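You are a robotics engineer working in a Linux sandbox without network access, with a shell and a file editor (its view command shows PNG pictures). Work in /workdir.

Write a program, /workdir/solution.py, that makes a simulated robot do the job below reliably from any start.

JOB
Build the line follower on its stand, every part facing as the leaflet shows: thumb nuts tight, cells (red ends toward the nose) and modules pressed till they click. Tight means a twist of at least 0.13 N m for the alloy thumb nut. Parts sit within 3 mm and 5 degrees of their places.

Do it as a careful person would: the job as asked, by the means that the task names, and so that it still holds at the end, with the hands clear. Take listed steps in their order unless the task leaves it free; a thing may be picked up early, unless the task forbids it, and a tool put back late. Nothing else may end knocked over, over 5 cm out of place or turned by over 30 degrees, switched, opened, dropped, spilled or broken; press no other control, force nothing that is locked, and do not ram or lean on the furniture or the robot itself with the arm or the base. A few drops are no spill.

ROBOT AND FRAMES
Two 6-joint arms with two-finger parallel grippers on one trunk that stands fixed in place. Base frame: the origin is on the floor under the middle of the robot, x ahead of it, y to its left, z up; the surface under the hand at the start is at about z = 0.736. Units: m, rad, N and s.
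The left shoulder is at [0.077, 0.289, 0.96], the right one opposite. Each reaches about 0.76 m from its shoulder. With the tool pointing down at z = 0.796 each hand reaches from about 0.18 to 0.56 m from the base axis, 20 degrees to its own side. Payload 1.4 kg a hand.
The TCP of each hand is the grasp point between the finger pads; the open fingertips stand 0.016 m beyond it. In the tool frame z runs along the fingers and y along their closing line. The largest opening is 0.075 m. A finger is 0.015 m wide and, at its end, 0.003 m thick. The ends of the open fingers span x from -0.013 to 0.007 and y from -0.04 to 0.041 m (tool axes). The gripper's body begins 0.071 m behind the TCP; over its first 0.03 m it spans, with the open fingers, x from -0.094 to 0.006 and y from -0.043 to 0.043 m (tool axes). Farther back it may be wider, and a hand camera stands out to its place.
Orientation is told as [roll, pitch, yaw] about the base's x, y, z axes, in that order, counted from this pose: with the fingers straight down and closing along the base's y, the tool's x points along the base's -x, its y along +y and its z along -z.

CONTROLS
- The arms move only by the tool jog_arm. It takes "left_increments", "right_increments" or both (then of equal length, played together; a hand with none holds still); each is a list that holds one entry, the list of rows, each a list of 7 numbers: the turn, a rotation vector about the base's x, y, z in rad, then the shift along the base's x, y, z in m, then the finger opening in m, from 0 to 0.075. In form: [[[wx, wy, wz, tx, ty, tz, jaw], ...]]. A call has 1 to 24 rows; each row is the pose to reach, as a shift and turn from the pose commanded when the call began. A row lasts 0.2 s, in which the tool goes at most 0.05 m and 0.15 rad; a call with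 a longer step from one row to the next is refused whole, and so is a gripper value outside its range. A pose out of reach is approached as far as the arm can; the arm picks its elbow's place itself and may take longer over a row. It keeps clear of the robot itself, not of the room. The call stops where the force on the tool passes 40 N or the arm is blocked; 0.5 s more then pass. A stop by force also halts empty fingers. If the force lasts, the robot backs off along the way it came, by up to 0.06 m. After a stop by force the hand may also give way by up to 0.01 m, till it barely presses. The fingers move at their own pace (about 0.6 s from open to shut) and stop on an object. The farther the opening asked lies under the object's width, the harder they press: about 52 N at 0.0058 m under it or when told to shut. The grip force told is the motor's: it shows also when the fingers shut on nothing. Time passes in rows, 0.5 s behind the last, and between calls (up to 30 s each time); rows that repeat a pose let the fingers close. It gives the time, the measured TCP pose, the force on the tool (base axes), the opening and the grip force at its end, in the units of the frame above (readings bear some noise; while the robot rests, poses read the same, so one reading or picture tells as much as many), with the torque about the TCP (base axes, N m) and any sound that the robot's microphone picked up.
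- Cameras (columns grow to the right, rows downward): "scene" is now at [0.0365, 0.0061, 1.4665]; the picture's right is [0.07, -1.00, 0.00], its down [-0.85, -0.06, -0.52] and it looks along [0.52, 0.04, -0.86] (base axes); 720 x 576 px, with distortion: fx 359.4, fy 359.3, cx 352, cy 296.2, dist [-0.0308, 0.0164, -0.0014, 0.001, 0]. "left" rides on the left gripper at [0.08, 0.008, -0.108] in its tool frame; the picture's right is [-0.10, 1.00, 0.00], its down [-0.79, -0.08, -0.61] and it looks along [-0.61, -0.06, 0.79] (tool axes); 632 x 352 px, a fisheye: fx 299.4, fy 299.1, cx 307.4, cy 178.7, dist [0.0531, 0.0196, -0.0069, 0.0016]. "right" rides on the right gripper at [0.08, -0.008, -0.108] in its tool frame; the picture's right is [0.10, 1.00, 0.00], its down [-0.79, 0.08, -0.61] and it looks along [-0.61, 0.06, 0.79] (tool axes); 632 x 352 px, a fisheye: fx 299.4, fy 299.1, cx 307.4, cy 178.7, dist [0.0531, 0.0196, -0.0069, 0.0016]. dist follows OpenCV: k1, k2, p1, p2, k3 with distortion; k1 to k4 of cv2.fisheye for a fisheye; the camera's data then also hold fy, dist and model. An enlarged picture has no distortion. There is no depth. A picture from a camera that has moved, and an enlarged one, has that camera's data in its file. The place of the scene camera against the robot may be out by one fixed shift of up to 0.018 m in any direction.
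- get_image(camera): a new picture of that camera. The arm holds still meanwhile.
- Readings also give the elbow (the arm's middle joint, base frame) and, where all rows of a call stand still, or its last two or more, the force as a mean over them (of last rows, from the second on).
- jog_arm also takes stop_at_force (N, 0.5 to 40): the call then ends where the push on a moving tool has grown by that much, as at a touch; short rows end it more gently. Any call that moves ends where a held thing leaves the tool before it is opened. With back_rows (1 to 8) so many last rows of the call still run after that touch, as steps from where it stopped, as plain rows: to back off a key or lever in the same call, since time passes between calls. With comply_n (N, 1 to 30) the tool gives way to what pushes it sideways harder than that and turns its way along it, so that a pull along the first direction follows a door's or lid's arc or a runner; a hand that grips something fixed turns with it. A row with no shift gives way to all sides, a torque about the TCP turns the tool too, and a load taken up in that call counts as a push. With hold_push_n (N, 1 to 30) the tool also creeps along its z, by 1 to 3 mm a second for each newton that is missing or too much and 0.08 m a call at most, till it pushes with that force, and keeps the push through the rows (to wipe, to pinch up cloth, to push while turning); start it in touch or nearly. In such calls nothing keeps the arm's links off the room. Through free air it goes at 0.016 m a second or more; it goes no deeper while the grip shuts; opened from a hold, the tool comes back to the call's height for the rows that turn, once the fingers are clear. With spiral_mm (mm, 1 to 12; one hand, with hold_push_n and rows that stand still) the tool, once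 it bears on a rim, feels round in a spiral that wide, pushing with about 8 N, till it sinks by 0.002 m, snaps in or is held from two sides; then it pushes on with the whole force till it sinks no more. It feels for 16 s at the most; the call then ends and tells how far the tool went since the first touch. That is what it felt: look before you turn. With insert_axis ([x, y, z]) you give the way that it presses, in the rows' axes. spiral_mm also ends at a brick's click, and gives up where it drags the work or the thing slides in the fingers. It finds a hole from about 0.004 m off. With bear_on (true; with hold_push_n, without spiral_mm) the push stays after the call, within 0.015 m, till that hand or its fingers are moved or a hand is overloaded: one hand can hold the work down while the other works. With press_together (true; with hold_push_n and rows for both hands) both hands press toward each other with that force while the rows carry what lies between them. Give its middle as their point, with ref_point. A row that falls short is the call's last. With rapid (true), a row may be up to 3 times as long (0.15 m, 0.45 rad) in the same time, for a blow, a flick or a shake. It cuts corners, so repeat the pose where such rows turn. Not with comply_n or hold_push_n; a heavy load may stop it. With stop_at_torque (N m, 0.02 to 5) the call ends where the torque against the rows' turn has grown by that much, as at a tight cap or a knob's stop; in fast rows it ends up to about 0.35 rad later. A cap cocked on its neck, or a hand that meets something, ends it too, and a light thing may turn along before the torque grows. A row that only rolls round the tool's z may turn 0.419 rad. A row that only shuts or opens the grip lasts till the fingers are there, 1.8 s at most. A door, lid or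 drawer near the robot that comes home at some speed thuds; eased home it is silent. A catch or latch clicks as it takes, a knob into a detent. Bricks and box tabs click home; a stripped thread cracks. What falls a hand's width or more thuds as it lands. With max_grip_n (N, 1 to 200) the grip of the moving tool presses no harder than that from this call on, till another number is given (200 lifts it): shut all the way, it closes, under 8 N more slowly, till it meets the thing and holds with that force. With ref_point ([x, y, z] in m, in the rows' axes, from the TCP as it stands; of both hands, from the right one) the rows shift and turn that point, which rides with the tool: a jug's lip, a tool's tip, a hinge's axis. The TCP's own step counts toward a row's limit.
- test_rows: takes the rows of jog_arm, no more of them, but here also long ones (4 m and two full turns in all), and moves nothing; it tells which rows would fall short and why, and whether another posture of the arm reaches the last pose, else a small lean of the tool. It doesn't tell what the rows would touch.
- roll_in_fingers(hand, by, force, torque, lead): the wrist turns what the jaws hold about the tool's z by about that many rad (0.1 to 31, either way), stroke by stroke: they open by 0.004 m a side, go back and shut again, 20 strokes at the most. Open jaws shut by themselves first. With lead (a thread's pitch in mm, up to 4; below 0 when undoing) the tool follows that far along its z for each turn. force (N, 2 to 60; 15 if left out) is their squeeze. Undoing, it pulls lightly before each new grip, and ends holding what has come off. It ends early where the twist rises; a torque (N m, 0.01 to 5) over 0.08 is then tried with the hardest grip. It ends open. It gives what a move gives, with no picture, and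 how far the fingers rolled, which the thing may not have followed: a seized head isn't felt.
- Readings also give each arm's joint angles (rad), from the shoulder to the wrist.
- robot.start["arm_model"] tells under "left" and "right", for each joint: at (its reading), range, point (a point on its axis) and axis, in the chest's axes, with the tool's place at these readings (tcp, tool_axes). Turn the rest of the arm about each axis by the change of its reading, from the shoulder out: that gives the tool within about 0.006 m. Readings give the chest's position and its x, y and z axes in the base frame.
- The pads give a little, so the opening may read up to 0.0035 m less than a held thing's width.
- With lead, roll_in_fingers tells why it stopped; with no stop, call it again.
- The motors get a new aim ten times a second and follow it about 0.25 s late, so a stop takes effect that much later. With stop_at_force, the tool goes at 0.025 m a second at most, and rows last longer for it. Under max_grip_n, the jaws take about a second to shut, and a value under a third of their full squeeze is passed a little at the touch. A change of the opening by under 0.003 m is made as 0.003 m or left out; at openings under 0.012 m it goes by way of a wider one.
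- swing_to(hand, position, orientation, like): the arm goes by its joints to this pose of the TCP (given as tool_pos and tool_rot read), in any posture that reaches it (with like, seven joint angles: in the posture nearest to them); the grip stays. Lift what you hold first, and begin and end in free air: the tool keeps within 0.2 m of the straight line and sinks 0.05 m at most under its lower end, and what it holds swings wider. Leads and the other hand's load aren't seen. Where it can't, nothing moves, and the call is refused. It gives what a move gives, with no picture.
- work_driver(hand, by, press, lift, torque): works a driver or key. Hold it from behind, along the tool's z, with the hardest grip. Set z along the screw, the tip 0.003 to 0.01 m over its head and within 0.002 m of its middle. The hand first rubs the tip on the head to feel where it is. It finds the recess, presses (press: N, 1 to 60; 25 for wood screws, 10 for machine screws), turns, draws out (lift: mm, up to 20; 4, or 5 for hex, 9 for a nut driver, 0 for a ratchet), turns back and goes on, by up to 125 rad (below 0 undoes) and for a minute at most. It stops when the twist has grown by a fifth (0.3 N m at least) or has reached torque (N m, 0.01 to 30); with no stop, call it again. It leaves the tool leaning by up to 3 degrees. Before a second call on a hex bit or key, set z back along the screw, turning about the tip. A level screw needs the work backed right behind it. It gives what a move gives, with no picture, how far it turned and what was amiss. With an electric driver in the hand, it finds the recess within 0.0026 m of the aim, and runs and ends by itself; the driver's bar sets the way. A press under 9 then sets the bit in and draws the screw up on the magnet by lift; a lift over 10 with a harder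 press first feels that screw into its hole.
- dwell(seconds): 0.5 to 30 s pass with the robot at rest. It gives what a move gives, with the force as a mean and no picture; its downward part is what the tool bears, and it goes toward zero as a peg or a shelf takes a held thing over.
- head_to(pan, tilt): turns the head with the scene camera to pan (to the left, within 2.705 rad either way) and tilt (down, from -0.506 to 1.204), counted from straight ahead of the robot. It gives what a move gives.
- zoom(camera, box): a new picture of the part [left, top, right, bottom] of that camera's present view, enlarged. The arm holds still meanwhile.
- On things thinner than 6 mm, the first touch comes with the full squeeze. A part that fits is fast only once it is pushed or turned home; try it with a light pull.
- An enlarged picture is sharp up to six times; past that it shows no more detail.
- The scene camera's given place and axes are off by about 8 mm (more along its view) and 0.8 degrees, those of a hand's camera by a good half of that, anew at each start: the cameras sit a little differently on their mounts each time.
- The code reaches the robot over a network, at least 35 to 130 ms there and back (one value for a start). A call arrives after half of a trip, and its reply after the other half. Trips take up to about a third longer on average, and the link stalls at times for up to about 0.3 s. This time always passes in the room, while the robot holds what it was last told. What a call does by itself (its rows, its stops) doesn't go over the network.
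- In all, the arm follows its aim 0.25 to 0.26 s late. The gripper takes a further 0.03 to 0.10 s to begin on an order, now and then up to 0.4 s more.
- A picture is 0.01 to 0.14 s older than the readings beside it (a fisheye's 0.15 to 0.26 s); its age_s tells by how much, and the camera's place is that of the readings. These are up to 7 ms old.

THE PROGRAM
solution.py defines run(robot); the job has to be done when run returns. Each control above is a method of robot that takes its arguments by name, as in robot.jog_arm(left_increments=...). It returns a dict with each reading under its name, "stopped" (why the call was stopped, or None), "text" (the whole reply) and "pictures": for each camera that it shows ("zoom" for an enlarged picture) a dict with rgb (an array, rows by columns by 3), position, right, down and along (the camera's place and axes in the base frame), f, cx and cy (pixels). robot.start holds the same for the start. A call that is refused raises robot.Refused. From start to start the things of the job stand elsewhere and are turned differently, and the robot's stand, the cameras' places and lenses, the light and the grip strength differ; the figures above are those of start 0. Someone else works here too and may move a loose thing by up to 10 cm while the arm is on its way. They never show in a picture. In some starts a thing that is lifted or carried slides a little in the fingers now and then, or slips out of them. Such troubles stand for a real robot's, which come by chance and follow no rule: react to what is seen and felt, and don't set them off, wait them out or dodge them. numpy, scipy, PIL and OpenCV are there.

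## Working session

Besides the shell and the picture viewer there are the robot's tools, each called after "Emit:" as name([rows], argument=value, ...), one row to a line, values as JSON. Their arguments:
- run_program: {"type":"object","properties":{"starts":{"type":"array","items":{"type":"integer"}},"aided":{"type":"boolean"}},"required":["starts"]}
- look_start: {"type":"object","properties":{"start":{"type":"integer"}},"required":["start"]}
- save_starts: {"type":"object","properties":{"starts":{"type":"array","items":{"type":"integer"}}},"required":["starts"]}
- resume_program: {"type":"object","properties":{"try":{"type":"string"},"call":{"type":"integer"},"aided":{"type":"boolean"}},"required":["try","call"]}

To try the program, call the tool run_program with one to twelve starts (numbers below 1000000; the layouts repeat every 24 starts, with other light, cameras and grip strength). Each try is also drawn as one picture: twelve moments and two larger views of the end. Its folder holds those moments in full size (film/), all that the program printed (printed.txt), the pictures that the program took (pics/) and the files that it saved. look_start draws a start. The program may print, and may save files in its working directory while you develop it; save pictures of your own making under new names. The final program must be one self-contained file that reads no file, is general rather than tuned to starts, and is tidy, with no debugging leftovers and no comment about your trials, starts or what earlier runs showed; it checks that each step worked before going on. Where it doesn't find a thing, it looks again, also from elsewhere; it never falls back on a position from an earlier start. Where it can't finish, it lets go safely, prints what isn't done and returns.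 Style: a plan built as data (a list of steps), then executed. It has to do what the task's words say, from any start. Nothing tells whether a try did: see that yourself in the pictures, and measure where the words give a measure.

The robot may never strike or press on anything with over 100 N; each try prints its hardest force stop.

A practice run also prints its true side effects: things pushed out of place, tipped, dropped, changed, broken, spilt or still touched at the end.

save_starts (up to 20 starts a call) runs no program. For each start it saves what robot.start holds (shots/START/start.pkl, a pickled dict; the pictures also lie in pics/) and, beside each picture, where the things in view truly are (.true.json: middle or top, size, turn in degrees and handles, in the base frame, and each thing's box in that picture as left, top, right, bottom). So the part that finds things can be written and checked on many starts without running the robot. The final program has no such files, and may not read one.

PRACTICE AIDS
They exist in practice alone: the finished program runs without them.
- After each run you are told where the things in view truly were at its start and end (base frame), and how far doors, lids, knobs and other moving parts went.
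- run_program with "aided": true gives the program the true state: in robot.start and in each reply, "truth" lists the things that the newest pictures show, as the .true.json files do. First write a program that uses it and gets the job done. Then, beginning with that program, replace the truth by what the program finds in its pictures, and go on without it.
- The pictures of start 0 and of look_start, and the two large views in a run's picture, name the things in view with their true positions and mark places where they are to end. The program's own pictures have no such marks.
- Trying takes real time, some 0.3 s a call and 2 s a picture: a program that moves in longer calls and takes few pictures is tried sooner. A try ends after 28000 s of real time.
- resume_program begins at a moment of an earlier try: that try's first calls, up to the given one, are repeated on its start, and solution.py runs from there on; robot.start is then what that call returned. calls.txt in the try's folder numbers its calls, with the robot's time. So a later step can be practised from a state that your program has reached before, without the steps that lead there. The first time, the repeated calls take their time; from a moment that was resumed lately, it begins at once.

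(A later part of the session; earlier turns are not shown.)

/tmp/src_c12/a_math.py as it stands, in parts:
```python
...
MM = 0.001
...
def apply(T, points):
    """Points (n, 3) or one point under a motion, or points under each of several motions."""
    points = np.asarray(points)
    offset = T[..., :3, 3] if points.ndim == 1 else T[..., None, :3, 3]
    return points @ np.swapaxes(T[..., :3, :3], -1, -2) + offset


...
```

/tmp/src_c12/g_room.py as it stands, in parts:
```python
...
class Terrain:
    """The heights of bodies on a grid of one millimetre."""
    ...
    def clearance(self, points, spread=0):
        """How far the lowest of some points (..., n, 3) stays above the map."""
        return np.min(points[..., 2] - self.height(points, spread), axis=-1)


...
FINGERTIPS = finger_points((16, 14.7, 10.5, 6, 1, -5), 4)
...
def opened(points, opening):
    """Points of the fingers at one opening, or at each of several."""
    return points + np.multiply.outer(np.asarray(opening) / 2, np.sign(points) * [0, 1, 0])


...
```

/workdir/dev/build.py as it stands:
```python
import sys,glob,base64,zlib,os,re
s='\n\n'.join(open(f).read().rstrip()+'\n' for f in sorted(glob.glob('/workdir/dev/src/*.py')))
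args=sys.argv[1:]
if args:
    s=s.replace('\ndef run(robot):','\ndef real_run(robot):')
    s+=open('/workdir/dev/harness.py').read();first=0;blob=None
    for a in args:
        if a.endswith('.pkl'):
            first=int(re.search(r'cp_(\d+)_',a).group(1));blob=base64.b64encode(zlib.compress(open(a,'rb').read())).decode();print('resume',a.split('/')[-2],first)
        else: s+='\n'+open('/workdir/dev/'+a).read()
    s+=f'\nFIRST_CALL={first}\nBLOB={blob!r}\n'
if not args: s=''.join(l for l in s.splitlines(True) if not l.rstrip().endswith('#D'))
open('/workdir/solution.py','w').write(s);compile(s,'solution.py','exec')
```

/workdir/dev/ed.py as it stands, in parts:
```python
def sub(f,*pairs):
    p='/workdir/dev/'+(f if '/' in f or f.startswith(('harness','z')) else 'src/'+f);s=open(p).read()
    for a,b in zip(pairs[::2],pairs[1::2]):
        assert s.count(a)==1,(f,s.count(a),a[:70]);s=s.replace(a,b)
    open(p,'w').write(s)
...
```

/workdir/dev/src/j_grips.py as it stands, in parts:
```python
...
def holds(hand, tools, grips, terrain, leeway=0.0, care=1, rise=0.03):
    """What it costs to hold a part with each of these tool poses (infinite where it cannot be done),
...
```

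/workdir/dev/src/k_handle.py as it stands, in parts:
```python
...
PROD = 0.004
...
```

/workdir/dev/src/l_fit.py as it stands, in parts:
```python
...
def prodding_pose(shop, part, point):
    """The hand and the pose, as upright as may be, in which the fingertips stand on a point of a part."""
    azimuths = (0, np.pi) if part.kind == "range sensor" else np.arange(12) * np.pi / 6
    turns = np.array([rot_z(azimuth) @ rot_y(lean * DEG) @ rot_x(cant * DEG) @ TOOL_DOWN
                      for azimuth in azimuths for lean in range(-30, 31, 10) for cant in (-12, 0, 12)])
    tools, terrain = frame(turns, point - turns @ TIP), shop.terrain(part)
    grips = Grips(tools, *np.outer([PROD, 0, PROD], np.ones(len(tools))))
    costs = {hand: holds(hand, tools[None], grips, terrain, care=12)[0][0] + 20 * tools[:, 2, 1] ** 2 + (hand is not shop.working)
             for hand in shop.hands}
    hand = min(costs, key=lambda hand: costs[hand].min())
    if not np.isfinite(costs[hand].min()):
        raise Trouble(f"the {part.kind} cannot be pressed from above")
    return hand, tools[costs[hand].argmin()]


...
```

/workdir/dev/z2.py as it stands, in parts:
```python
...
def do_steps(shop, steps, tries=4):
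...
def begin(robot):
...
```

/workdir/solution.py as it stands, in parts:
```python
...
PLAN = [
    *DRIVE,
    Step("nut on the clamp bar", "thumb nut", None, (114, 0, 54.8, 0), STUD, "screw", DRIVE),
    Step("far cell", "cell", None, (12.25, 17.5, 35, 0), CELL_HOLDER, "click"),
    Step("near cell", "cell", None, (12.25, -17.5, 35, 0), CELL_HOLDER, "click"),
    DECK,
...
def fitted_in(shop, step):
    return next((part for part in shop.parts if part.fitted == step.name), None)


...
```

```bash
cd /workdir/dev; python - <<'E'
from ed import *
sub('src/l_fit.py', """    costs = {hand: holds(hand, tools[None], grips, terrain, care=12)[0][0] + 20 * tools[:, 2, 1] ** 2 + (hand is not shop.working)
             for hand in shop.hands}
""", """    askew = 20 * tools[:, 2, 1] ** 2 - Terrain([part.body]).clearance(apply(tools, opened(FINGERTIPS, PROD)), 2) / MM
    costs = {hand: holds(hand, tools[None], grips, terrain, care=12)[0][0] + askew + (hand is not shop.working) for hand in shop.hands}
""")
E
cat z2.py z3.py z5.py; ls ../runs/049_start68/cp* ../runs/049_start57/cp*| tr '\n' ' '
```

```text
def truth_report(shop, true, kinds=None):
    o = []
    for t in REC.truth:
        k = KINDS[t['name']]
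        c = apply(inverse(true), np.array(t['centre'])) / MM
        if (kinds is None or k in kinds) and abs(c[0]) < 150 and abs(c[1]) < 80: o.append(f"{k[:5]} {np.round(c, 1)} y{t['yaw'] - np.degrees(np.arctan2(true[1, 0], true[0, 0])):.0f} t{t.get('tilt')}")
    say('TRUTH', *o)
def do_steps(shop, steps, tries=4):
    globals()['TRIES'] = tries
    fails = 0
    for i in steps:
        step = PLAN[i]; t0 = REC.t; c0 = REC.calls
        say('=== STEP', i, step.name)
        if attempt(shop, partial(carry_out, step=step)):
            print('FAILED at step', i); fails += 1
            if i in (0, 1, 2, 6) or fails > 2 or attempt(shop, recover): break
        if getattr(shop, 'true', None) is not None: truth_report(shop, shop.true, [step.kind, 'chassis'])
        say('done', i, round(REC.t - t0), 's', REC.calls - c0, 'calls')
        checkpoint(f'after{i}', shop)
    attempt(shop, stand_clear)
def begin(robot):
    globals()['TRIES'] = 3
    if BLOB:
        shop = restore(BLOB)
        have = [p.kind for p in shop.parts + shop.lost + [h.held for h in shop.hands if h.held]]
        shop.lost += [Part(k, None) for k in set(LOOSE) for _ in range(LOOSE.count(k) - have.count(k))]
        if any(h.held for h in shop.hands): recover(shop)
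        search(shop)
        return shop
    true = true_board(robot.start['truth']) if any(t['name'] == 'clamp bar' for t in robot.start.get('truth', [])) and any(t['name'] == 'upper deck' for t in robot.start['truth']) else None
    shop = Workshop(robot); shop.true = true
    assert not (attempt(shop, learn_mounts) or attempt(shop, find_parts))
    say('PARTS', *[f'{p.kind[:4]} {np.round(p.middle / MM)}' for p in shop.parts[4:]], 'LOST', *[p.kind for p in shop.lost])
    checkpoint('ready', shop)
    attempt(shop, bring_forward)
    checkpoint('cleared', shop)
    return shop
def experiment(robot):
    shop = begin(robot)
    do_steps(shop, [i for i, step in enumerate(PLAN) if not fitted_in(shop, step)])
def experiment(robot):
    shop = begin(robot)
    if shop.true is not None and (0.08 < shop.true[1, 3] < 0.1 or 0.163 < shop.true[1, 3] < 0.175): globals()['press_home'] = lambda *a: None
    do_steps(shop, [i for i, step in enumerate(PLAN) if not fitted_in(shop, step)])
../runs/049_start57/cp_0038_ready.pkl ../runs/049_start57/cp_0053_cleared.pkl ../runs/049_start57/cp_0066_held.pkl ../runs/049_start57/cp_0091_after0.pkl ../runs/049_start57/cp_0116_held.pkl ../runs/049_start57/cp_0214_held.pkl ../runs/049_start57/cp_0305_held.pkl ../runs/049_start57/cp_0330_after1.pkl ../runs/049_start57/cp_0357_held.pkl ../runs/049_start57/cp_0372_after2.pkl ../runs/049_start57/cp_0380_held.pkl ../runs/049_start57/cp_0452_after3.pkl ../runs/049_start57/cp_0463_held.pkl ../runs/049_start57/cp_0509_after4.pkl ../runs/049_start57/cp_0518_held.pkl ../runs/049_start57/cp_0543_after5.pkl ../runs/049_start57/cp_0556_held.pkl ../runs/049_start57/cp_0569_after6.pkl ../runs/049_start57/cp_0583_held.pkl ../runs/049_start57/cp_0674_after7.pkl ../runs/049_start57/cp_0683_held.pkl ../runs/049_start57/cp_0745_after8.pkl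 ../runs/049_start57/cp_0755_held.pkl ../runs/049_start57/cp_0768_after9.pkl ../runs/049_start57/cp_0779_held.pkl ../runs/049_start57/cp_0794_after10.pkl ../runs/049_start57/cp_0803_held.pkl ../runs/049_start57/cp_0818_after11.pkl ../runs/049_start57/cp_0858_held.pkl ../runs/049_start57/cp_0870_after12.pkl ../runs/049_start57/cp_0877_held.pkl ../runs/049_start57/cp_0890_after13.pkl ../runs/049_start57/cp_0919_held.pkl ../runs/049_start57/cp_0931_after14.pkl ../runs/049_start68/cp_0053_ready.pkl ../runs/049_start68/cp_0083_cleared.pkl ../runs/049_start68/cp_0094_held.pkl ../runs/049_start68/cp_0123_after0.pkl ../runs/049_start68/cp_0133_held.pkl ../runs/049_start68/cp_0152_after1.pkl ../runs/049_start68/cp_0160_held.pkl ../runs/049_start68/cp_0173_after2.pkl ../runs/049_start68/cp_0184_held.pkl ../runs/049_start68/cp_0314_after3.pkl ../runs/049_start68/cp_0323_held.pkl ../runs/049_start68/cp_0350_after4.pkl ../runs/049_start68/cp_0371_held.pkl ../runs/049_start68/cp_0393_after5.pkl ../runs/049_start68/cp_0406_held.pkl ../runs/049_start68/cp_0417_after6.pkl ../runs/049_start68/cp_0427_held.pkl ../runs/049_start68/cp_0486_after7.pkl ../runs/049_start68/cp_0497_held.pkl ../runs/049_start68/cp_0649_after8.pkl ../runs/049_start68/cp_0674_held.pkl ../runs/049_start68/cp_0703_held.pkl ../runs/049_start68/cp_0730_after9.pkl ../runs/049_start68/cp_0763_held.pkl ../runs/049_start68/cp_0801_held.pkl ../runs/049_start68/cp_0829_held.pkl ../runs/049_start68/cp_0855_after10.pkl ../runs/049_start68/cp_0880_held.pkl ../runs/049_start68/cp_0900_after11.pkl ../runs/049_start68/cp_0926_held.pkl ../runs/049_start68/cp_0951_after12.pkl ../runs/049_start68/cp_0976_held.pkl ../runs/049_start68/cp_0994_after13.pkl ../runs/049_start68/cp_1037_held.pkl ../runs/049_start68/cp_1059_after14.pkl 
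```

```bash
cd /workdir/dev; cat > z6.py <<'E'
def experiment(robot):
    shop = begin(robot)
    real = press_home
    if shop.true is not None and int(shop.true[0, 3] * 1e4) % 3 == 0:
        print('driver prodded')
        globals()['press_home'] = lambda shop, hand, *a: None if hand.held.kind == 'driver' and not hasattr(shop, 'once') and not setattr(shop, 'once', 1) else real(shop, hand, *a)
    do_steps(shop, [i for i, step in enumerate(PLAN) if not fitted_in(shop, step)])
E
python build.py z2.py z6.py && python -m pyflakes ../solution.py 2>/dev/null | head -5; python -c "import ast;ast.parse(open('../solution.py').read())"
```

```text
(no output)
```

Emit:
run_program(starts=[72,73,74,75,78,82,83,84,88,89,93,94], aided=true)

```text
start 72: the program ran to its end; ended at 1528 s after 853 calls; force stops 0; side effects: none; picture: runs/050_start72/film.png
truly, at the start (base frame, m): drive unit middle [0.437, 0.402, 0.781], turned -76.0 degrees; drive unit middle [0.461, 0.305, 0.781], turned -76.0 degrees; clamp bar middle [0.382, 0.468, 0.763], turned -76.0 degrees; upper deck middle [0.623, -0.157, 0.765], turned -76.0 degrees; lithium cell middle [0.336, 0.262, 0.758], turned 105.0 degrees; line sensor middle [0.605, 0.036, 0.755], turned 65.0 degrees; lithium cell middle [0.63, 0.097, 0.758], turned 100.0 degrees; line sensor middle [0.55, -0.288, 0.755], turned 10.0 degrees; alloy thumb nut middle [0.515, -0.072, 0.754], turned 22.0 degrees; alloy thumb nut middle [0.316, -0.049, 0.742], turned -24.0 degrees; alloy thumb nut middle [0.386, 0.021, 0.754], turned 14.0 degrees; controller board middle [0.372, -0.087, 0.743], turned -89.0 degrees; driver module middle [0.671, -0.334, 0.745], turned 149.0 degrees; buzzer module middle [0.49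, -0.379, 0.746], turned 16.0 degrees; range sensor middle [0.581, -0.344, 0.752], turned -76.0 degrees; robot chassis middle [0.495, 0.09, 0.786], turned -76.0 degrees
truly, at the end (base frame, m): drive unit middle [0.562, -0.011, 0.785], turned 104.0 degrees; drive unit middle [0.483, -0.03, 0.785], turned -76.0 degrees; clamp bar middle [0.522, -0.02, 0.8], turned -77.0 degrees; upper deck middle [0.498, 0.078, 0.807], turned -76.0 degrees; lithium cell middle [0.515, 0.083, 0.784], turned -77.0 degrees; line sensor middle [0.496, 0.208, 0.782], turned 104.0 degrees; lithium cell middle [0.481, 0.075, 0.784], turned -77.0 degrees; line sensor middle [0.439, 0.194, 0.782], turned 104.0 degrees; alloy thumb nut middle [0.512, 0.021, 0.811], turned -20.0 degrees; alloy thumb nut middle [0.522, -0.02, 0.809], turned -68.0 degrees; alloy thumb nut middle [0.483, 0.137, 0.811], turned -66.0 degrees; controller board middle [0.504, 0.05, 0.815], turned -77.0 degrees; driver module middle [0.497, 0.08, 0.817], turned -76.0 degrees; buzzer module middle [0.49, 0.108, 0.817], turned 103.0 degrees; range sensor middle [0.482, 0.171, 0.784], turned 76.0 degrees
TROUBLE the thumb nut is no longer where it was
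TROUBLE the range sensor does not click
TROUBLE the range sensor does not lie in the mouth of its seat
TROUBLE the range sensor is no longer where it was
TROUBLE no range sensor is to be found
FAILED at step 12
calls 853 sim 1528 real 2281

start 73: the program ran to its end; ended at 1329 s after 770 calls; force stops 0; side effects: none; picture: runs/050_start73/film.png
truly, at the start (base frame, m): drive unit middle [0.531, 0.173, 0.78], turned -95.0 degrees; drive unit middle [0.523, 0.074, 0.78], turned -95.0 degrees; clamp bar middle [0.5, 0.253, 0.762], turned -95.0 degrees; upper deck middle [0.529, -0.417, 0.764], turned -95.0 degrees; lithium cell middle [0.316, -0.123, 0.745], turned -66.0 degrees; line sensor middle [0.462, -0.322, 0.755], turned 100.0 degrees; lithium cell middle [0.434, 0.073, 0.757], turned -95.0 degrees; line sensor middle [0.31, -0.255, 0.743], turned 23.0 degrees; alloy thumb nut middle [0.401, -0.109, 0.753], turned -14.0 degrees; alloy thumb nut middle [0.435, -0.511, 0.753], turned 27.0 degrees; alloy thumb nut middle [0.49, -0.533, 0.753], turned -79.0 degrees; controller board middle [0.347, -0.426, 0.755], turned 17.0 degrees; driver module middle [0.381, -0.239, 0.757], turned 103.0 degrees; buzzer module middle [0.587, -0.466, 0.757], turned 25.0 degrees; range sensor middle [0.482, -0.618, 0.743], turned 57.0 degrees
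truly, at the end (base frame, m): drive unit middle [0.518, -0.259, 0.784], turned 85.0 degrees; drive unit middle [0.437, -0.251, 0.784], turned -95.0 degrees; clamp bar middle [0.477, -0.255, 0.799], turned -96.0 degrees; upper deck middle [0.486, -0.153, 0.806], turned -95.0 degrees; lithium cell middle [0.503, -0.155, 0.783], turned -95.0 degrees; line sensor middle [0.468, -0.025, 0.781], turned 84.0 degrees; lithium cell middle [0.468, -0.152, 0.783], turned -95.0 degrees; line sensor middle [0.526, -0.03, 0.781], turned -95.0 degrees; alloy thumb nut middle [0.477, -0.255, 0.808], turned 141.0 degrees; alloy thumb nut middle [0.481, -0.213, 0.81], turned -36.0 degrees; alloy thumb nut middle [0.491, -0.093, 0.81], turned 69.0 degrees; controller board middle [0.483, -0.182, 0.814], turned -94.0 degrees; driver module middle [0.486, -0.151, 0.816], turned -98.0 degrees; buzzer module middle [0.489, -0.123, 0.816], turned 84.0 degrees; range sensor middle [0.494, -0.064, 0.79], turned -94.0 degrees; robot chassis middle [0.487, -0.141, 0.785], turned -95.0 degrees
driver prodded
TROUBLE the fingers do not get round the drive unit
TROUBLE the cell slipped out of the fingers
calls 770 sim 1329 real 2046

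start 74: the program ran to its end; ended at 1112 s after 642 calls; force stops 0; side effects: none; picture: runs/050_start74/film.png
truly, at the start (base frame, m): drive unit middle [0.548, 0.145, 0.787], turned -98.0 degrees; drive unit middle [0.534, 0.046, 0.787], turned -98.0 degrees; clamp bar middle [0.521, 0.227, 0.77], turned -98.0 degrees; upper deck middle [0.514, -0.444, 0.771], turned -98.0 degrees; lithium cell middle [0.385, -0.081, 0.764], turned 44.0 degrees; line sensor middle [0.595, -0.193, 0.762], turned 132.0 degrees; lithium cell middle [0.445, 0.05, 0.764], turned -98.0 degrees; line sensor middle [0.43, -0.532, 0.762], turned 71.0 degrees; alloy thumb nut middle [0.586, -0.352, 0.761], turned -173.0 degrees; alloy thumb nut middle [0.223, -0.404, 0.749], turned 89.0 degrees; alloy thumb nut middle [0.386, -0.559, 0.761], turned -111.0 degrees; controller board middle [0.298, -0.295, 0.75], turned -63.0 degrees; driver module middle [0.475, -0.587, 0.764], turned 131.0 degrees; buzzer module middle [0.364, -0.516, 0.764], turned 80.0 degrees; range sensor middle [0.596, -0.501, 0.763], turned -33.0 degrees
truly, at the end (base frame, m): drive unit middle [0.511, -0.285, 0.791], turned 82.0 degrees; drive unit middle [0.43, -0.273, 0.791], turned -98.0 degrees; clamp bar middle [0.47, -0.279, 0.806], turned 81.0 degrees; upper deck middle [0.485, -0.178, 0.813], turned -98.0 degrees; lithium cell middle [0.502, -0.181, 0.79], turned -98.0 degrees; line sensor middle [0.532, -0.058, 0.789], turned 82.0 degrees; lithium cell middle [0.468, -0.176, 0.79], turned -98.0 degrees; line sensor middle [0.474, -0.05, 0.789], turned 82.0 degrees; alloy thumb nut middle [0.494, -0.119, 0.818], turned -4.0 degrees; alloy thumb nut middle [0.476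, -0.238, 0.818], turned 75.0 degrees; alloy thumb nut middle [0.47, -0.279, 0.815], turned 70.0 degrees; controller board middle [0.48, -0.207, 0.821], turned -98.0 degrees; driver module middle [0.485, -0.176, 0.823], turned -98.0 degrees; buzzer module middle [0.489, -0.148, 0.824], turned -99.0 degrees; range sensor middle [0.498, -0.089, 0.797], turned -98.0 degrees; robot chassis middle [0.487, -0.167, 0.792], turned -98.0 degrees
calls 642 sim 1112 real 1760

start 75: the program ran to its end; ended at 1505 s after 809 calls; force stops 0; side effects: none; picture: runs/050_start75/film.png
truly, at the start (base frame, m): drive unit middle [0.613, 0.167, 0.779], turned -99.0 degrees; drive unit middle [0.596, 0.068, 0.779], turned -99.0 degrees; clamp bar middle [0.589, 0.249, 0.762], turned -100.0 degrees; upper deck middle [0.563, -0.421, 0.763], turned -100.0 degrees; lithium cell middle [0.462, 0.108, 0.756], turned 84.0 degrees; line sensor middle [0.44, -0.304, 0.754], turned -100.0 degrees; lithium cell middle [0.675, -0.029, 0.756], turned -163.0 degrees; line sensor middle [0.66, -0.434, 0.754], turned 24.0 degrees; alloy thumb nut middle [0.573, -0.316, 0.753], turned 71.0 degrees; alloy thumb nut middle [0.361, -0.529, 0.753], turned -5.0 degrees; alloy thumb nut middle [0.44, -0.608, 0.741], turned 149.0 degrees; controller board middle [0.411, -0.352, 0.754], turned -96.0 degrees; driver module middle [0.356, -0.573, 0.744], turned 112.0 degrees; buzzer module middle [0.501, -0.38, 0.756], turned -14.0 degrees; range sensor middle [0.316, -0.497, 0.743], turned 132.0 degrees; robot chassis middle [0.543, -0.143, 0.784], turned -100.0 degrees
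truly, at the end (base frame, m): drive unit middle [0.565, -0.262, 0.783], turned 81.0 degrees; drive unit middle [0.484, -0.248, 0.783], turned -100.0 degrees; clamp bar middle [0.524, -0.255, 0.798], turned 79.0 degrees; upper deck middle [0.541, -0.155, 0.805], turned -100.0 degrees; lithium cell middle [0.524, -0.152, 0.782], turned -100.0 degrees; line sensor middle [0.591, -0.035, 0.78], turned -100.0 degrees; lithium cell middle [0.558, -0.158, 0.782], turned -100.0 degrees; line sensor middle [0.534, -0.026, 0.78], turned -100.0 degrees; alloy thumb nut middle [0.531, -0.214, 0.81], turned 40.0 degrees; alloy thumb nut middle [0.524, -0.255, 0.807], turned -115.0 degrees; alloy thumb nut middle [0.551, -0.096, 0.81], turned 173.0 degrees; controller board middle [0.535, -0.184, 0.813], turned -100.0 degrees; driver module middle [0.541, -0.153, 0.815], turned -100.0 degrees; buzzer module middle [0.546, -0.125, 0.815], turned 80.0 degrees; range sensor middle [0.556, -0.066, 0.789], turned -99.0 degrees
driver prodded
TROUBLE the thumb nut does not go into its seat
calls 809 sim 1505 real 2347

start 78: the program ran to its end; ended at 1456 s after 824 calls; force stops 0; side effects: none; picture: runs/050_start78/film.png
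truly, at the start (base frame, m): drive unit middle [0.523, 0.401, 0.782], turned -85.0 degrees; drive unit middle [0.532, 0.301, 0.782], turned -85.0 degrees; clamp bar middle [0.479, 0.474, 0.764], turned -85.0 degrees; upper deck middle [0.621, -0.181, 0.766], turned -85.0 degrees; lithium cell middle [0.401, 0.137, 0.758], turned 81.0 degrees; line sensor middle [0.474, -0.114, 0.756], turned 27.0 degrees; lithium cell middle [0.61, 0.29, 0.758], turned 107.0 degrees; line sensor middle [0.398, -0.135, 0.744], turned -136.0 degrees; alloy thumb nut middle [0.65, -0.039, 0.755], turned -162.0 degrees; alloy thumb nut middle [0.377, -0.009, 0.743], turned -70.0 degrees; alloy thumb nut middle [0.444, -0.034, 0.755], turned -1.0 degrees; controller board middle [0.487, -0.351, 0.756], turned -112.0 degrees; driver module middle [0.534, -0.251, 0.758], turned 23.0 degrees; buzzer module middle [0.521, -0.165, 0.759], turned -117.0 degrees; range sensor middle [0.465, -0.221, 0.757], turned 144.0 degrees; robot chassis middle [0.533, 0.084, 0.787], turned -85.0 degrees
truly, at the end (base frame, m): drive unit middle [0.583, -0.027, 0.786], turned 95.0 degrees; drive unit middle [0.502, -0.034, 0.785], turned -85.0 degrees; clamp bar middle [0.542, -0.03, 0.801], turned -82.0 degrees; upper deck middle [0.533, 0.072, 0.808], turned -84.0 degrees; lithium cell middle [0.551, 0.073, 0.784], turned -85.0 degrees; line sensor middle [0.494, 0.195, 0.783], turned -85.0 degrees; lithium cell middle [0.516, 0.07, 0.784], turned -85.0 degrees; line sensor middle [0.551, 0.2, 0.783], turned -85.0 degrees; alloy thumb nut middle [0.542, -0.03, 0.81], turned -38.0 degrees; alloy thumb nut middle [0.528, 0.131, 0.812], turned -99.0 degrees; alloy thumb nut middle [0.539, 0.012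, 0.812], turned -15.0 degrees; controller board middle [0.536, 0.043, 0.816], turned -85.0 degrees; driver module middle [0.533, 0.074, 0.818], turned -85.0 degrees; buzzer module middle [0.53, 0.103, 0.818], turned 95.0 degrees; range sensor middle [0.526, 0.161, 0.791], turned -85.0 degrees
driver prodded
calls 824 sim 1456 real 2154

start 82: the program ran to its end; ended at 1449 s after 805 calls; force stops 0; side effects: none; picture: runs/050_start82/film.png
truly, at the start (base frame, m): drive unit middle [0.466, 0.317, 0.791], turned -80.0 degrees; drive unit middle [0.483, 0.219, 0.791], turned -80.0 degrees; clamp bar middle [0.415, 0.386, 0.774], turned -80.0 degrees; upper deck middle [0.614, -0.254, 0.775], turned -80.0 degrees; lithium cell middle [0.335, 0.424, 0.764], turned 118.0 degrees; line sensor middle [0.622, -0.088, 0.766], turned -166.0 degrees; lithium cell middle [0.391, 0.139, 0.768], turned -73.0 degrees; line sensor middle [0.634, -0.387, 0.766], turned -73.0 degrees; alloy thumb nut middle [0.476, -0.202, 0.765], turned 177.0 degrees; alloy thumb nut middle [0.293, -0.031, 0.753], turned 128.0 degrees; alloy thumb nut middle [0.398, -0.051, 0.765], turned -153.0 degrees; controller board middle [0.394, -0.157, 0.763], turned 102.0 degrees; driver module middle [0.389, -0.277, 0.756], turned -24.0 degrees; buzzer module middle [0.679, -0.231, 0.768], turned 148.0 degrees; range sensor middle [0.582, -0.441, 0.755], turned 101.0 degrees
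truly, at the end (base frame, m): drive unit middle [0.563, -0.103, 0.795], turned 100.0 degrees; drive unit middle [0.483, -0.117, 0.795], turned -80.0 degrees; clamp bar middle [0.523, -0.11, 0.81], turned -81.0 degrees; upper deck middle [0.505, -0.009, 0.817], turned -79.0 degrees; lithium cell middle [0.488, -0.013, 0.794], turned -80.0 degrees; line sensor middle [0.511, 0.119, 0.792], turned -80.0 degrees; lithium cell middle [0.522, -0.007, 0.794], turned -80.0 degrees; line sensor middle [0.454, 0.109, 0.792], turned -80.0 degrees; alloy thumb nut middle [0.515, -0.069, 0.822], turned -67.0 degrees; alloy thumb nut middle [0.494, 0.049, 0.822], turned -62.0 degrees; alloy thumb nut middle [0.523, -0.11, 0.819], turned 135.0 degrees; controller board middle [0.51, -0.038, 0.825], turned -80.0 degrees; driver module middle [0.504, -0.007, 0.827], turned -79.0 degrees; buzzer module middle [0.499, 0.021, 0.827], turned 100.0 degrees; range sensor middle [0.489, 0.079, 0.801], turned -80.0 degrees
calls 805 sim 1449 real 2174

start 83: the program ran to its end; ended at 1617 s after 836 calls; force stops 0; side effects: none; picture: runs/050_start83/film.png
truly, at the start (base frame, m): drive unit middle [0.643, 0.293, 0.792], turned -101.0 degrees; drive unit middle [0.624, 0.195, 0.792], turned -101.0 degrees; clamp bar middle [0.621, 0.376, 0.775], turned -101.0 degrees; upper deck middle [0.576, -0.293, 0.776], turned -101.0 degrees; lithium cell middle [0.469, 0.245, 0.765], turned 180.0 degrees; line sensor middle [0.631, -0.162, 0.767], turned -106.0 degrees; lithium cell middle [0.535, 0.204, 0.769], turned -101.0 degrees; line sensor middle [0.399, -0.116, 0.755], turned 143.0 degrees; alloy thumb nut middle [0.487, 0.039, 0.766], turned -165.0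 degrees; alloy thumb nut middle [0.449, -0.018, 0.766], turned -130.0 degrees; alloy thumb nut middle [0.252, -0.238, 0.754], turned 53.0 degrees; controller board middle [0.424, -0.47, 0.755], turned 103.0 degrees; driver module middle [0.481, -0.253, 0.769], turned -53.0 degrees; buzzer module middle [0.535, -0.472, 0.757], turned -93.0 degrees; range sensor middle [0.367, -0.217, 0.756], turned 24.0 degrees; robot chassis middle [0.565, -0.015, 0.797], turned -101.0 degrees
truly, at the end (base frame, m): drive unit middle [0.583, -0.135, 0.796], turned 79.0 degrees; drive unit middle [0.503, -0.119, 0.796], turned 79.0 degrees; clamp bar middle [0.542, -0.127, 0.811], turned 78.0 degrees; upper deck middle [0.562, -0.026, 0.818], turned -100.0 degrees; lithium cell middle [0.579, -0.03, 0.795], turned -101.0 degrees; line sensor middle [0.614, 0.092, 0.793], turned -101.0 degrees; lithium cell middle [0.545, -0.023, 0.795], turned -101.0 degrees; line sensor middle [0.557, 0.103, 0.793], turned 79.0 degrees; alloy thumb nut middle [0.574, 0.032, 0.823], turned 92.0 degrees; alloy thumb nut middle [0.551, -0.085, 0.823], turned -143.0 degrees; alloy thumb nut middle [0.543, -0.127, 0.82], turned -9.0 degrees; controller board middle [0.557, -0.055, 0.826], turned -101.0 degrees; driver module middle [0.563, -0.024, 0.828], turned -100.0 degrees; buzzer module middle [0.568, 0.004, 0.828], turned -100.0 degrees; range sensor middle [0.579, 0.062, 0.802], turned -101.0 degrees
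TROUBLE the drive unit slipped out of the fingers
TROUBLE the cell has slid in the fingers
calls 836 sim 1617 real 2417

start 84: the program ran to its end; ended at 1487 s after 822 calls; force stops 0; side effects: none; picture: runs/050_start84/film.png
truly, at the start (base frame, m): drive unit middle [0.47, 0.47, 0.778], turned -82.0 degrees; drive unit middle [0.483, 0.371, 0.778], turned -82.0 degrees; clamp bar middle [0.422, 0.541, 0.761], turned -82.0 degrees; upper deck middle [0.598, -0.106, 0.762], turned -82.0 degrees; lithium cell middle [0.395, 0.635, 0.743], turned 73.0 degrees; line sensor middle [0.446, -0.031, 0.753], turned -82.0 degrees; lithium cell middle [0.587, 0.363, 0.755], turned 76.0 degrees; line sensor middle [0.651, -0.199, 0.753], turned -152.0 degrees; alloy thumb nut middle [0.594, 0.145, 0.752], turned -96.0 degrees; alloy thumb nut middle [0.513, -0.158, 0.752], turned -167.0 degrees; alloy thumb nut middle [0.367, -0.098, 0.74], turned -113.0 degrees; controller board middle [0.412, -0.262, 0.749], turned -88.0 degrees; driver module middle [0.569, -0.238, 0.755], turned -52.0 degrees; buzzer module middle [0.556, -0.177, 0.755], turned -75.0 degrees; range sensor middle [0.483, -0.277, 0.754], turned -78.0 degrees
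truly, at the end (base frame, m): drive unit middle [0.552, 0.047, 0.782], turned 98.0 degrees; drive unit middle [0.47, 0.035, 0.782], turned -82.0 degrees; clamp bar middle [0.512, 0.041, 0.797], turned -79.0 degrees; upper deck middle [0.497, 0.143, 0.804], turned -83.0 degrees; lithium cell middle [0.515, 0.144, 0.781], turned -83.0 degrees; line sensor middle [0.51, 0.271, 0.78], turned -83.0 degrees; lithium cell middle [0.48, 0.14, 0.781], turned -83.0 degrees; line sensor middle [0.452, 0.263, 0.78], turned -82.0 degrees; alloy thumb nut middle [0.49, 0.202, 0.809], turned -30.0 degrees; alloy thumb nut middle [0.506, 0.083, 0.809], turned -142.0 degrees; alloy thumb nut middle [0.511, 0.041, 0.806], turned 120.0 degrees; controller board middle [0.5, 0.114, 0.812], turned -84.0 degrees; driver module middle [0.497, 0.145, 0.814], turned -83.0 degrees; buzzer module middle [0.494, 0.174, 0.815], turned -83.0 degrees; range sensor middle [0.486, 0.231, 0.788], turned -82.0 degrees
TROUBLE the thumb nut is no longer where it was
TROUBLE the driver is no longer where it was
calls 822 sim 1487 real 2357

start 88: the program ran to its end; ended at 1535 s after 837 calls; force stops 0; side effects: none; picture: runs/050_start88/film.png
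truly, at the start (base frame, m): drive unit middle [0.615, 0.276, 0.784], turned -102.0 degrees; drive unit middle [0.593, 0.179, 0.784], turned -102.0 degrees; clamp bar middle [0.595, 0.36, 0.766], turned -103.0 degrees; upper deck middle [0.534, -0.308, 0.768], turned -103.0 degrees; lithium cell middle [0.509, 0.324, 0.76], turned 91.0 degrees; line sensor middle [0.611, -0.15, 0.758], turned -175.0 degrees; lithium cell middle [0.505, 0.19, 0.76], turned -103.0 degrees; line sensor middle [0.378, 0.04, 0.746], turned 4.0 degrees; alloy thumb nut middle [0.476, -0.213, 0.757], turned -103.0 degrees; alloy thumb nut middle [0.448, 0.067, 0.757], turned 166.0 degrees; alloy thumb nut middle [0.408, -0.398, 0.757], turned -156.0 degrees; controller board middle [0.403, -0.503, 0.746], turned -85.0 degrees; driver module middle [0.517, -0.458, 0.76], turned -166.0 degrees; buzzer module middle [0.616, -0.364, 0.761], turned 136.0 degrees; range sensor middle [0.355, -0.291, 0.759], turned -19.0 degrees
truly, at the end (base frame, m): drive unit middle [0.545, -0.149, 0.788], turned 77.0 degrees; drive unit middle [0.465, -0.131, 0.787], turned -102.0 degrees; clamp bar middle [0.505, -0.14, 0.803], turned 77.0 degrees; upper deck middle [0.527, -0.04, 0.81], turned -103.0 degrees; lithium cell middle [0.51, -0.037, 0.786], turned -103.0 degrees; line sensor middle [0.582, 0.076, 0.785], turned -102.0 degrees; lithium cell middle [0.544, -0.045, 0.786], turned -102.0 degrees; line sensor middle [0.525, 0.088, 0.785], turned -102.0 degrees; alloy thumb nut middle [0.514, -0.1, 0.814], turned 35.0 degrees; alloy thumb nut middle [0.54, 0.018, 0.814], turned -86.0 degrees; alloy thumb nut middle [0.505, -0.141, 0.812], turned -55.0 degrees; controller board middle [0.52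, -0.069, 0.818], turned -102.0 degrees; driver module middle [0.527, -0.038, 0.82], turned -103.0 degrees; buzzer module middle [0.534, -0.01, 0.82], turned 78.0 degrees; range sensor middle [0.546, 0.047, 0.793], turned -102.0 degrees
driver prodded
TROUBLE the driver does not click
calls 837 sim 1535 real 2417

start 89: the program ran to its end; ended at 1516 s after 837 calls; force stops 0; side effects: none; picture: runs/050_start89/film.png
truly, at the start (base frame, m): drive unit middle [0.581, 0.223, 0.785], turned -97.0 degrees; drive unit middle [0.569, 0.124, 0.785], turned -97.0 degrees; clamp bar middle [0.554, 0.304, 0.767], turned -97.0 degrees; upper deck middle [0.554, -0.366, 0.769], turned -97.0 degrees; lithium cell middle [0.372, -0.049, 0.75], turned 90.0 degrees; line sensor middle [0.427, -0.254, 0.759], turned -97.0 degrees; lithium cell middle [0.48, 0.127, 0.762], turned -97.0 degrees; line sensor middle [0.324, -0.307, 0.747], turned -129.0 degrees; alloy thumb nut middle [0.644, -0.079, 0.758], turned 74.0 degrees; alloy thumb nut middle [0.312, -0.419, 0.746], turned 65.0 degrees; alloy thumb nut middle [0.348, -0.45, 0.758], turned 158.0 degrees; controller board middle [0.388, -0.532, 0.747], turned 70.0 degrees; driver module middle [0.447, -0.489, 0.761], turned -150.0 degrees; buzzer module middle [0.329, -0.282, 0.748], turned -124.0 degrees; range sensor middle [0.493, -0.559, 0.748], turned -68.0 degrees; robot chassis middle [0.524, -0.089, 0.79], turned -97.0 degrees
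truly, at the end (base frame, m): drive unit middle [0.55, -0.207, 0.789], turned 83.0 degrees; drive unit middle [0.469, -0.197, 0.789], turned -97.0 degrees; clamp bar middle [0.509, -0.202, 0.804], turned 82.0 degrees; upper deck middle [0.522, -0.1, 0.811], turned -97.0 degrees; lithium cell middle [0.54, -0.103, 0.788], turned -97.0 degrees; line sensor middle [0.567, 0.021, 0.786], turned 83.0 degrees; lithium cell middle [0.505, -0.098, 0.788], turned -97.0 degrees; line sensor middle [0.509, 0.028, 0.786], turned -97.0 degrees; alloy thumb nut middle [0.51, -0.202, 0.813], turned -136.0 degrees; alloy thumb nut middle [0.515, -0.16, 0.815], turned 8.0 degrees; alloy thumb nut middle [0.53, -0.041, 0.815], turned -141.0 degrees; controller board middle [0.518, -0.129, 0.819], turned -97.0 degrees; driver module middle [0.522, -0.098, 0.821], turned -97.0 degrees; buzzer module middle [0.526, -0.07, 0.821], turned -98.0 degrees; range sensor middle [0.533, -0.011, 0.794], turned -97.0 degrees
driver prodded
TROUBLE the fingers do not get round the drive unit
TROUBLE the driver does not click
calls 837 sim 1516 real 2236

start 93: the program ran to its end; ended at 1520 s after 839 calls; force stops 0; side effects: none; picture: runs/050_start93/film.png
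truly, at the start (base frame, m): drive unit middle [0.456, 0.486, 0.785], turned -78.0 degrees; drive unit middle [0.477, 0.388, 0.785], turned -78.0 degrees; clamp bar middle [0.404, 0.554, 0.768], turned -78.0 degrees; upper deck middle [0.623, -0.08, 0.769], turned -78.0 degrees; lithium cell middle [0.325, 0.255, 0.756], turned 165.0 degrees; line sensor middle [0.478, -0.025, 0.76], turned 161.0 degrees; lithium cell middle [0.568, 0.357, 0.762], turned -62.0 degrees; line sensor middle [0.363, 0.018, 0.748], turned -79.0 degrees; alloy thumb nut middle [0.433, 0.071, 0.759], turned 100.0 degrees; alloy thumb nut middle [0.325, 0.192, 0.747], turned -2.0 degrees; alloy thumb nut middle [0.575, -0.222, 0.759], turned -170.0 degrees; controller board middle [0.699, -0.125, 0.76], turned -100.0 degrees; driver module middle [0.634, -0.267, 0.75], turned -156.0 degrees; buzzer module middle [0.372, 0.054, 0.75], turned 83.0 degrees; range sensor middle [0.387, -0.072, 0.749], turned -22.0 degrees; robot chassis middle [0.504, 0.172, 0.79], turned -78.0 degrees
truly, at the end (base frame, m): drive unit middle [0.566, 0.069, 0.789], turned 102.0 degrees; drive unit middle [0.487, 0.052, 0.789], turned -78.0 degrees; clamp bar middle [0.526, 0.06, 0.804], turned -78.0 degrees; upper deck middle [0.506, 0.161, 0.811], turned -78.0 degrees; lithium cell middle [0.489, 0.157, 0.788], turned -78.0 degrees; line sensor middle [0.509, 0.29, 0.787], turned 102.0 degrees; lithium cell middle [0.523, 0.164, 0.788], turned -78.0 degrees; line sensor middle [0.452, 0.278, 0.787], turned 102.0 degrees; alloy thumb nut middle [0.494, 0.219, 0.816], turned 86.0 degrees; alloy thumb nut middle [0.526, 0.06, 0.813], turned -107.0 degrees; alloy thumb nut middle [0.518, 0.102, 0.816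], turned -99.0 degrees; controller board middle [0.511, 0.132, 0.819], turned -78.0 degrees; driver module middle [0.506, 0.163, 0.821], turned -79.0 degrees; buzzer module middle [0.5, 0.191, 0.822], turned 102.0 degrees; range sensor middle [0.487, 0.248, 0.795], turned -77.0 degrees
driver prodded
TROUBLE the range sensor is no longer where it was
calls 839 sim 1520 real 2077

start 94: the program ran to its end; ended at 1512 s after 812 calls; force stops 0; side effects: none; picture: runs/050_start94/film.png
truly, at the start (base frame, m): drive unit middle [0.503, 0.325, 0.786], turned -83.0 degrees; drive unit middle [0.515, 0.226, 0.786], turned -83.0 degrees; clamp bar middle [0.457, 0.397, 0.768], turned -83.0 degrees; upper deck middle [0.622, -0.253, 0.77], turned -83.0 degrees; lithium cell middle [0.378, 0.373, 0.763], turned 111.0 degrees; line sensor middle [0.471, -0.175, 0.761], turned -83.0 degrees; lithium cell middle [0.428, 0.207, 0.763], turned -83.0 degrees; line sensor middle [0.497, -0.473, 0.749], turned 124.0 degrees; alloy thumb nut middle [0.659, -0.065, 0.759], turned -131.0 degrees; alloy thumb nut middle [0.711, -0.223, 0.759], turned 149.0 degrees; alloy thumb nut middle [0.325, -0.032, 0.747], turned 124.0 degrees; controller board middle [0.569, -0.452, 0.748], turned -53.0 degrees; driver module middle [0.413, -0.065, 0.763], turned 1.0 degrees; buzzer module middle [0.679, -0.393, 0.763], turned -94.0 degrees; range sensor middle [0.382, -0.203, 0.75], turned -119.0 degrees; robot chassis middle [0.524, 0.008, 0.791], turned -83.0 degrees
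truly, at the end (base frame, m): drive unit middle [0.578, -0.1, 0.79], turned -84.0 degrees; drive unit middle [0.497, -0.109, 0.79], turned -83.0 degrees; clamp bar middle [0.538, -0.105, 0.805], turned 96.0 degrees; upper deck middle [0.525, -0.002, 0.812], turned -83.0 degrees; lithium cell middle [0.543, -0.001, 0.789], turned -83.0 degrees; line sensor middle [0.539, 0.126, 0.787], turned 97.0 degrees; lithium cell middle [0.508, -0.005, 0.789], turned -83.0 degrees; line sensor middle [0.482, 0.119, 0.787], turned 97.0 degrees; alloy thumb nut middle [0.518, 0.057, 0.816], turned -3.0 degrees; alloy thumb nut middle [0.533, -0.063, 0.816], turned -126.0 degrees; alloy thumb nut middle [0.538, -0.104, 0.814], turned 43.0 degrees; controller board middle [0.528, -0.031, 0.82], turned -83.0 degrees; driver module middle [0.525, -0.001, 0.822], turned -83.0 degrees; buzzer module middle [0.521, 0.028, 0.822], turned -83.0 degrees; range sensor middle [0.515, 0.086, 0.796], turned -82.0 degrees
TROUBLE the drive unit slipped out of the fingers
calls 812 sim 1512 real 2232
```

```bash
cd /workdir/dev; ./V 050_start72 050_start73 050_start74 050_start75 050_start78 050_start82 050_start83 050_start84 050_start88 050_start89 050_start93 050_start94 2>&1 | head -40; awk '/=== STEP 12 /,/=== STEP 13 /' ../runs/050_start72/log.txt | grep -vE "nudge|  look |  held " | cut -c1-190 | head -70
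```

```text
050_start72 15 chassis [0. 0. 0.] 0.0 0 range sensor [-3.2  7.1 -6.4] y152 t109;
050_start73 15 chassis [0. 0. 0.] 0.0 0 driver [-0.2 -0.2  0. ] y-3 t0;
050_start74 15 chassis [ 0. -1.  0.] 0.0 0
050_start75 15 chassis [0. 0. 0.] 0.0 0
050_start78 15 chassis [-1.  0.  0.] 0.0 0 clamp bar [ 0.  -0.1 -0. ] y3 t0;
050_start82 15 chassis [0. 0. 0.] 0.0 0
050_start83 15 chassis [0. 0. 0.] 0.0 0 near drive unit [-0.   0.4  0. ] y180 t0;
050_start84 15 chassis [0. 0. 0.] 0.0 0 clamp bar [ 0.4  0.9 -0.8] y3 t0;
050_start88 15 chassis [0. 0. 0.] 1.0 0
050_start89 15 chassis [0. 0. 0.] 0.0 0
050_start93 15 chassis [-1.  0.  0.] 0.0 0
050_start94 15 chassis [0. 1. 0.] 0.0 0 far drive unit [ 0.8 -0.5  0. ] y179 t0;
[603 1142s] === STEP 12 range sensor
[603 1142s] start range sensor 9.23 right width 45.0 61.0 skew 0.0 along [-0.04  0.71 -0.71] tip [ 2.81  0.   20.76] 145
[604 1152s]   travel left 14 to [-314.8  -195.67  336.67] miss [ 0.18  0.23 -0.09 -0.32 -1.15  2.21] None
[606 1157s]   travel right 15 to [453.73 -43.31  40.96] miss [-0.36  0.39 -0.02 -0.98 -1.54 -3.82] None
[608 1157s] study [442.77 -20.29   2.83] [('rang', 78, 579, 789, 0.75), ('rang', 78, 579, 789, 0.75), ('rang', 78, 580, 788, 0.76), ('rang', 87, 490, 769, 0.47)]
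[608 1157s]   found off by [-1.92 -2.13 -4.13  0.78  0.34 -0.29]
[609 1164s]   at grip [-0.34  0.24 -0.02 -0.26 -0.4  -1.29]
[610 1165s]   settled [-0.14  0.15 -0.02 -0.01  0.16  0.21] [ 0.66  0.89 -3.09]
[611 1166s]   gripped 43.9 of 45.0 51.5
[613 1167s] stop 6.35 False [ 110.   -220.      3.45] tilt 0.0 along [-0.65  0.   -0.76] 61.0
[614 1172s]   travel right 15 to [ 124.4  -222.65   38.24] miss [-0.68 -0.03  0.04  0.14 -2.44 -2.26] None
[616 1174s]   put down [-0.    0.03  0.35 -0.36 -0.54  1.25] [-1.06 -2.12  2.18]
[618 1176s] start range sensor 1.79 left width 45.0 61.0 skew 0.0 along [ 0.17  0.   -0.98] tip [ 3.78  0.   15.4 ] 145
[619 1180s]   travel right 13 to [ 367.25 -363.8   344.7 ] miss [-0.15 -0.35  0.38 -1.13 -2.5   0.87] None
[621 1185s]   travel left 16 to [ 108.48 -222.35   47.21] miss [-0.16  0.39 -0.3  -2.27 -1.81 -1.94] None
[623 1185s] study [ 109.65 -220.54    3.45] [('rang', 0, 612, 1058, 0.67), ('rang', 0, 612, 1058, 0.67), ('rang', 0, 611, 1058, 0.67), ('rang', 99, 361, 1058, 0.16)]
[623 1185s]   found off by [-0.02  0.08 -0.26 -0.25  0.74  0.3 ]
[624 1188s]   at grip [ 0.03 -0.09 -0.02  1.3  -0.73  0.89]
[628 1193s]   settled [-0.01  0.21 -0.21  0.12 -0.91  0.48] [ 0.76 -1.12  0.29]
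[629 1194s]   gripped 43.9 of 45.0 50.8
[631 1196s] stop 1.06 True [-78.2    0.    41.95] tilt 0.0 along [ 0.2  -0.   -0.98] 61.0
[632 1200s]   travel left 14 to [-78.19  -0.97  75.28] miss [-0.11  0.3   0.08 -0.73 -1.   -1.84] None
[636 1204s]   slide search 0.54 108.58 0.56 121.13 [ 0.02 -1.77  0.4   0.35  0.05 -0.42]
[636 1204s]   line up [ 0.1   0.36  0.04 -0.84  1.76  1.4 ] [ 0.09  0.3   0.03 -2.65  1.78  0.7 ]
[638 1207s]   lined   [-0.25  0.11  0.29 -0.22  0.26  0.33]
[639 1209s]   dipped [-0.11  0.21 -0.36  0.28 -0.3   0.66] gate 4 [-3.16 -4.92  2.64]
[640 1209s]   seen   [-0.54 -0.37 -0.31  0.3  -0.34  0.86]
[640 1209s]   down [-0.54 -0.37 -0.31  0.3  -0.34  0.86] [-3.16 -4.92  2.64]
[641 1212s]   pressed 19 0 [-0.49 -0.42 -0.15  0.5  -0.18  1.17] [-2.63 -3.16 -0.14]
[642 1212s]   seen   [-0.78 -0.29 -0.09  0.27 -0.36  0.81]
[643 1215s]   pressed 26 0 [-0.64 -0.38 -0.06  0.38 -0.19  0.58] [0.8  0.71 1.41]
[644 1215s]   seen   [-0.53 -0.05 -0.02  0.17 -0.3   0.65]
[645 1218s]   pressed 31 0 [-0.47 -0.09  0.05  0.3  -0.15  0.34] [ 0.2  -0.88  0.59]
[646 1218s]   seen   [-0.78 -0.67 -0.08  0.36 -0.25  0.66]
[647 1221s]   pressed 31 0 [-0.84 -0.63 -0.    0.35 -0.22  0.46] [-1.52 -1.59  0.38]
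[648 1221s]   seen   [-0.79 -1.39 -0.22  0.53 -0.19  0.66]
[651 1226s]   travel left 4 to [-73.27  -1.97 108.71] miss [-0.11  0.48 -0.02  0.93 -1.97 -1.79] None
[652 1226s]   located range sensor 0.69 [-0.37 -0.75 -0.17  0.67  0.02 -1.04]
[656 1233s]   prodded 20 0 [-0.2  -0.26 -0.11  1.3  -0.81  0.29] [-1.84 -0.78 -0.11]
[657 1236s]   prodded 27 0 [-0.11 -0.36 -0.14  1.53 -0.61  0.23] [0.85 0.92 0.71]
[658 1238s]   prodded 33 0 [-0.08 -0.67 -0.14  1.95 -1.13  0.42] [ 0.25 -1.1   0.79]
[659 1240s]   prodded 33 0 [-0.   -0.75 -0.14  1.84 -1.34  0.41] [-1.16 -0.95  0.29]
[660 1242s] TROUBLE the range sensor does not click
[660 1242s] start range sensor 2.65 left width 45.0 61.0 skew 0.0 along [ 0.19 -0.01 -0.98] tip [ 3.    0.   15.33] 1
[661 1243s]   travel left 3 to [-78.23   2.48  89.26] miss [ 0.34 -0.23  0.17 -0.81  2.16  0.7 ] None
[663 1243s]   located range sensor 0.67 [ 0.17  0.38 -1.47 -0.25 -0.37 -0.18]
[663 1243s]   found off by [ 0.17  0.38 -1.47 -0.15 -0.42 -0.18]
[664 1246s]   at grip [-0.04 -0.17  0.02 -0.33  1.37 -0.84]
[665 1247s]   settled [ 0.11  0.19  0.11  0.15  0.76 -0.45] [ 0.5   2.47 -1.87]
[666 1249s]   gripped 43.9 of 45.0 50.9
[668 1250s]   slide search 0.52 102.82 0.59 133.76 [ 0.39  0.26 -0.91  0.42 -0.22 -1.08]
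[668 1250s] stop 1.45 True [-78.2    0.    41.95] tilt 0.0 along [ 0.18  0.   -0.98] 61.0
[669 1254s]   travel left 9 to [-80.1    0.37  76.91] miss [ 0.01  0.26 -0.35 -0.52  0.22 -1.76] None
[672 1256s]   line up [-0.21  0.41  0.43 -1.94 -0.6  -2.11] [-0.18  0.34  0.36 -3.13  0.24 -1.05]
[677 1262s]   lined   [-0.13 -0.17 -0.39  0.61 -0.39  0.28]
[678 1264s]   dipped [-0.37  0.52  0.46 -0.13 -0.49  1.49] gate 4 [-0.38 -2.4   1.87]
[679 1264s]   seen   [-0.94  0.8   0.76 -0.09 -1.16  1.35]
[679 1264s]   down [-0.94  0.8   0.76 -0.09 -1.16  1.35] [-0.38 -2.4   1.87]
[680 1267s]   pressed 19 0 [-0.99  0.84  0.76 -0.33 -1.5   0.09] [1.52 2.4  0.83]
[681 1267s]   seen   [-1.1   0.87  0.74 -0.45 -1.72 -0.1 ]
[684 1270s]   slide search 0.46 75.7 0.54 108.65 [ 0.68  0.58 -1.35 -0.14 -0.05 -0.26]
[684 1270s]   line up [ 0.1  -0.68  0.18  0.92  0.73 -0.39] [ 0.08 -0.57  0.15  2.25  1.25 -0.2 ]
[687 1275s]   lined   [-0.11 -0.34  0.65  0.77  0.58 -0.31]
[688 1276s]   dipped [-0.73  0.94 -0.84 -0.52 -1.63 -0.1 ] gate 4 [-1.81 -3.98  0.15]
[689 1279s]   pressed 26 0 [-0.74  0.95 -0.84 -0.59 -1.73 -0.02] [-0.48 -1.53  0.18]
[690 1279s]   seen   [-1.52  1.08 -0.38 -0.43 -2.07 -0.03]
[693 1282s]   slide search 0.47 80.64 0.55 118.73 [ 0.3  -2.57 -0.77  2.23 -0.04 -3.97]
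[693 1282s]   line up [ 0.58 -0.89  0.17  0.88 -0.33 -1.33] [ 0.49 -0.74  0.14  2.7   0.22 -0.67]
[694 1285s]   lined   [ 0.49 -0.53  0.73  0.17 -0.45  0.3 ]
[695 1286s]   dipped [-1.38  1.15 -0.9  -0.57 -1.22 -0.01] gate 4 [-1.76 -2.16  1.68]
```

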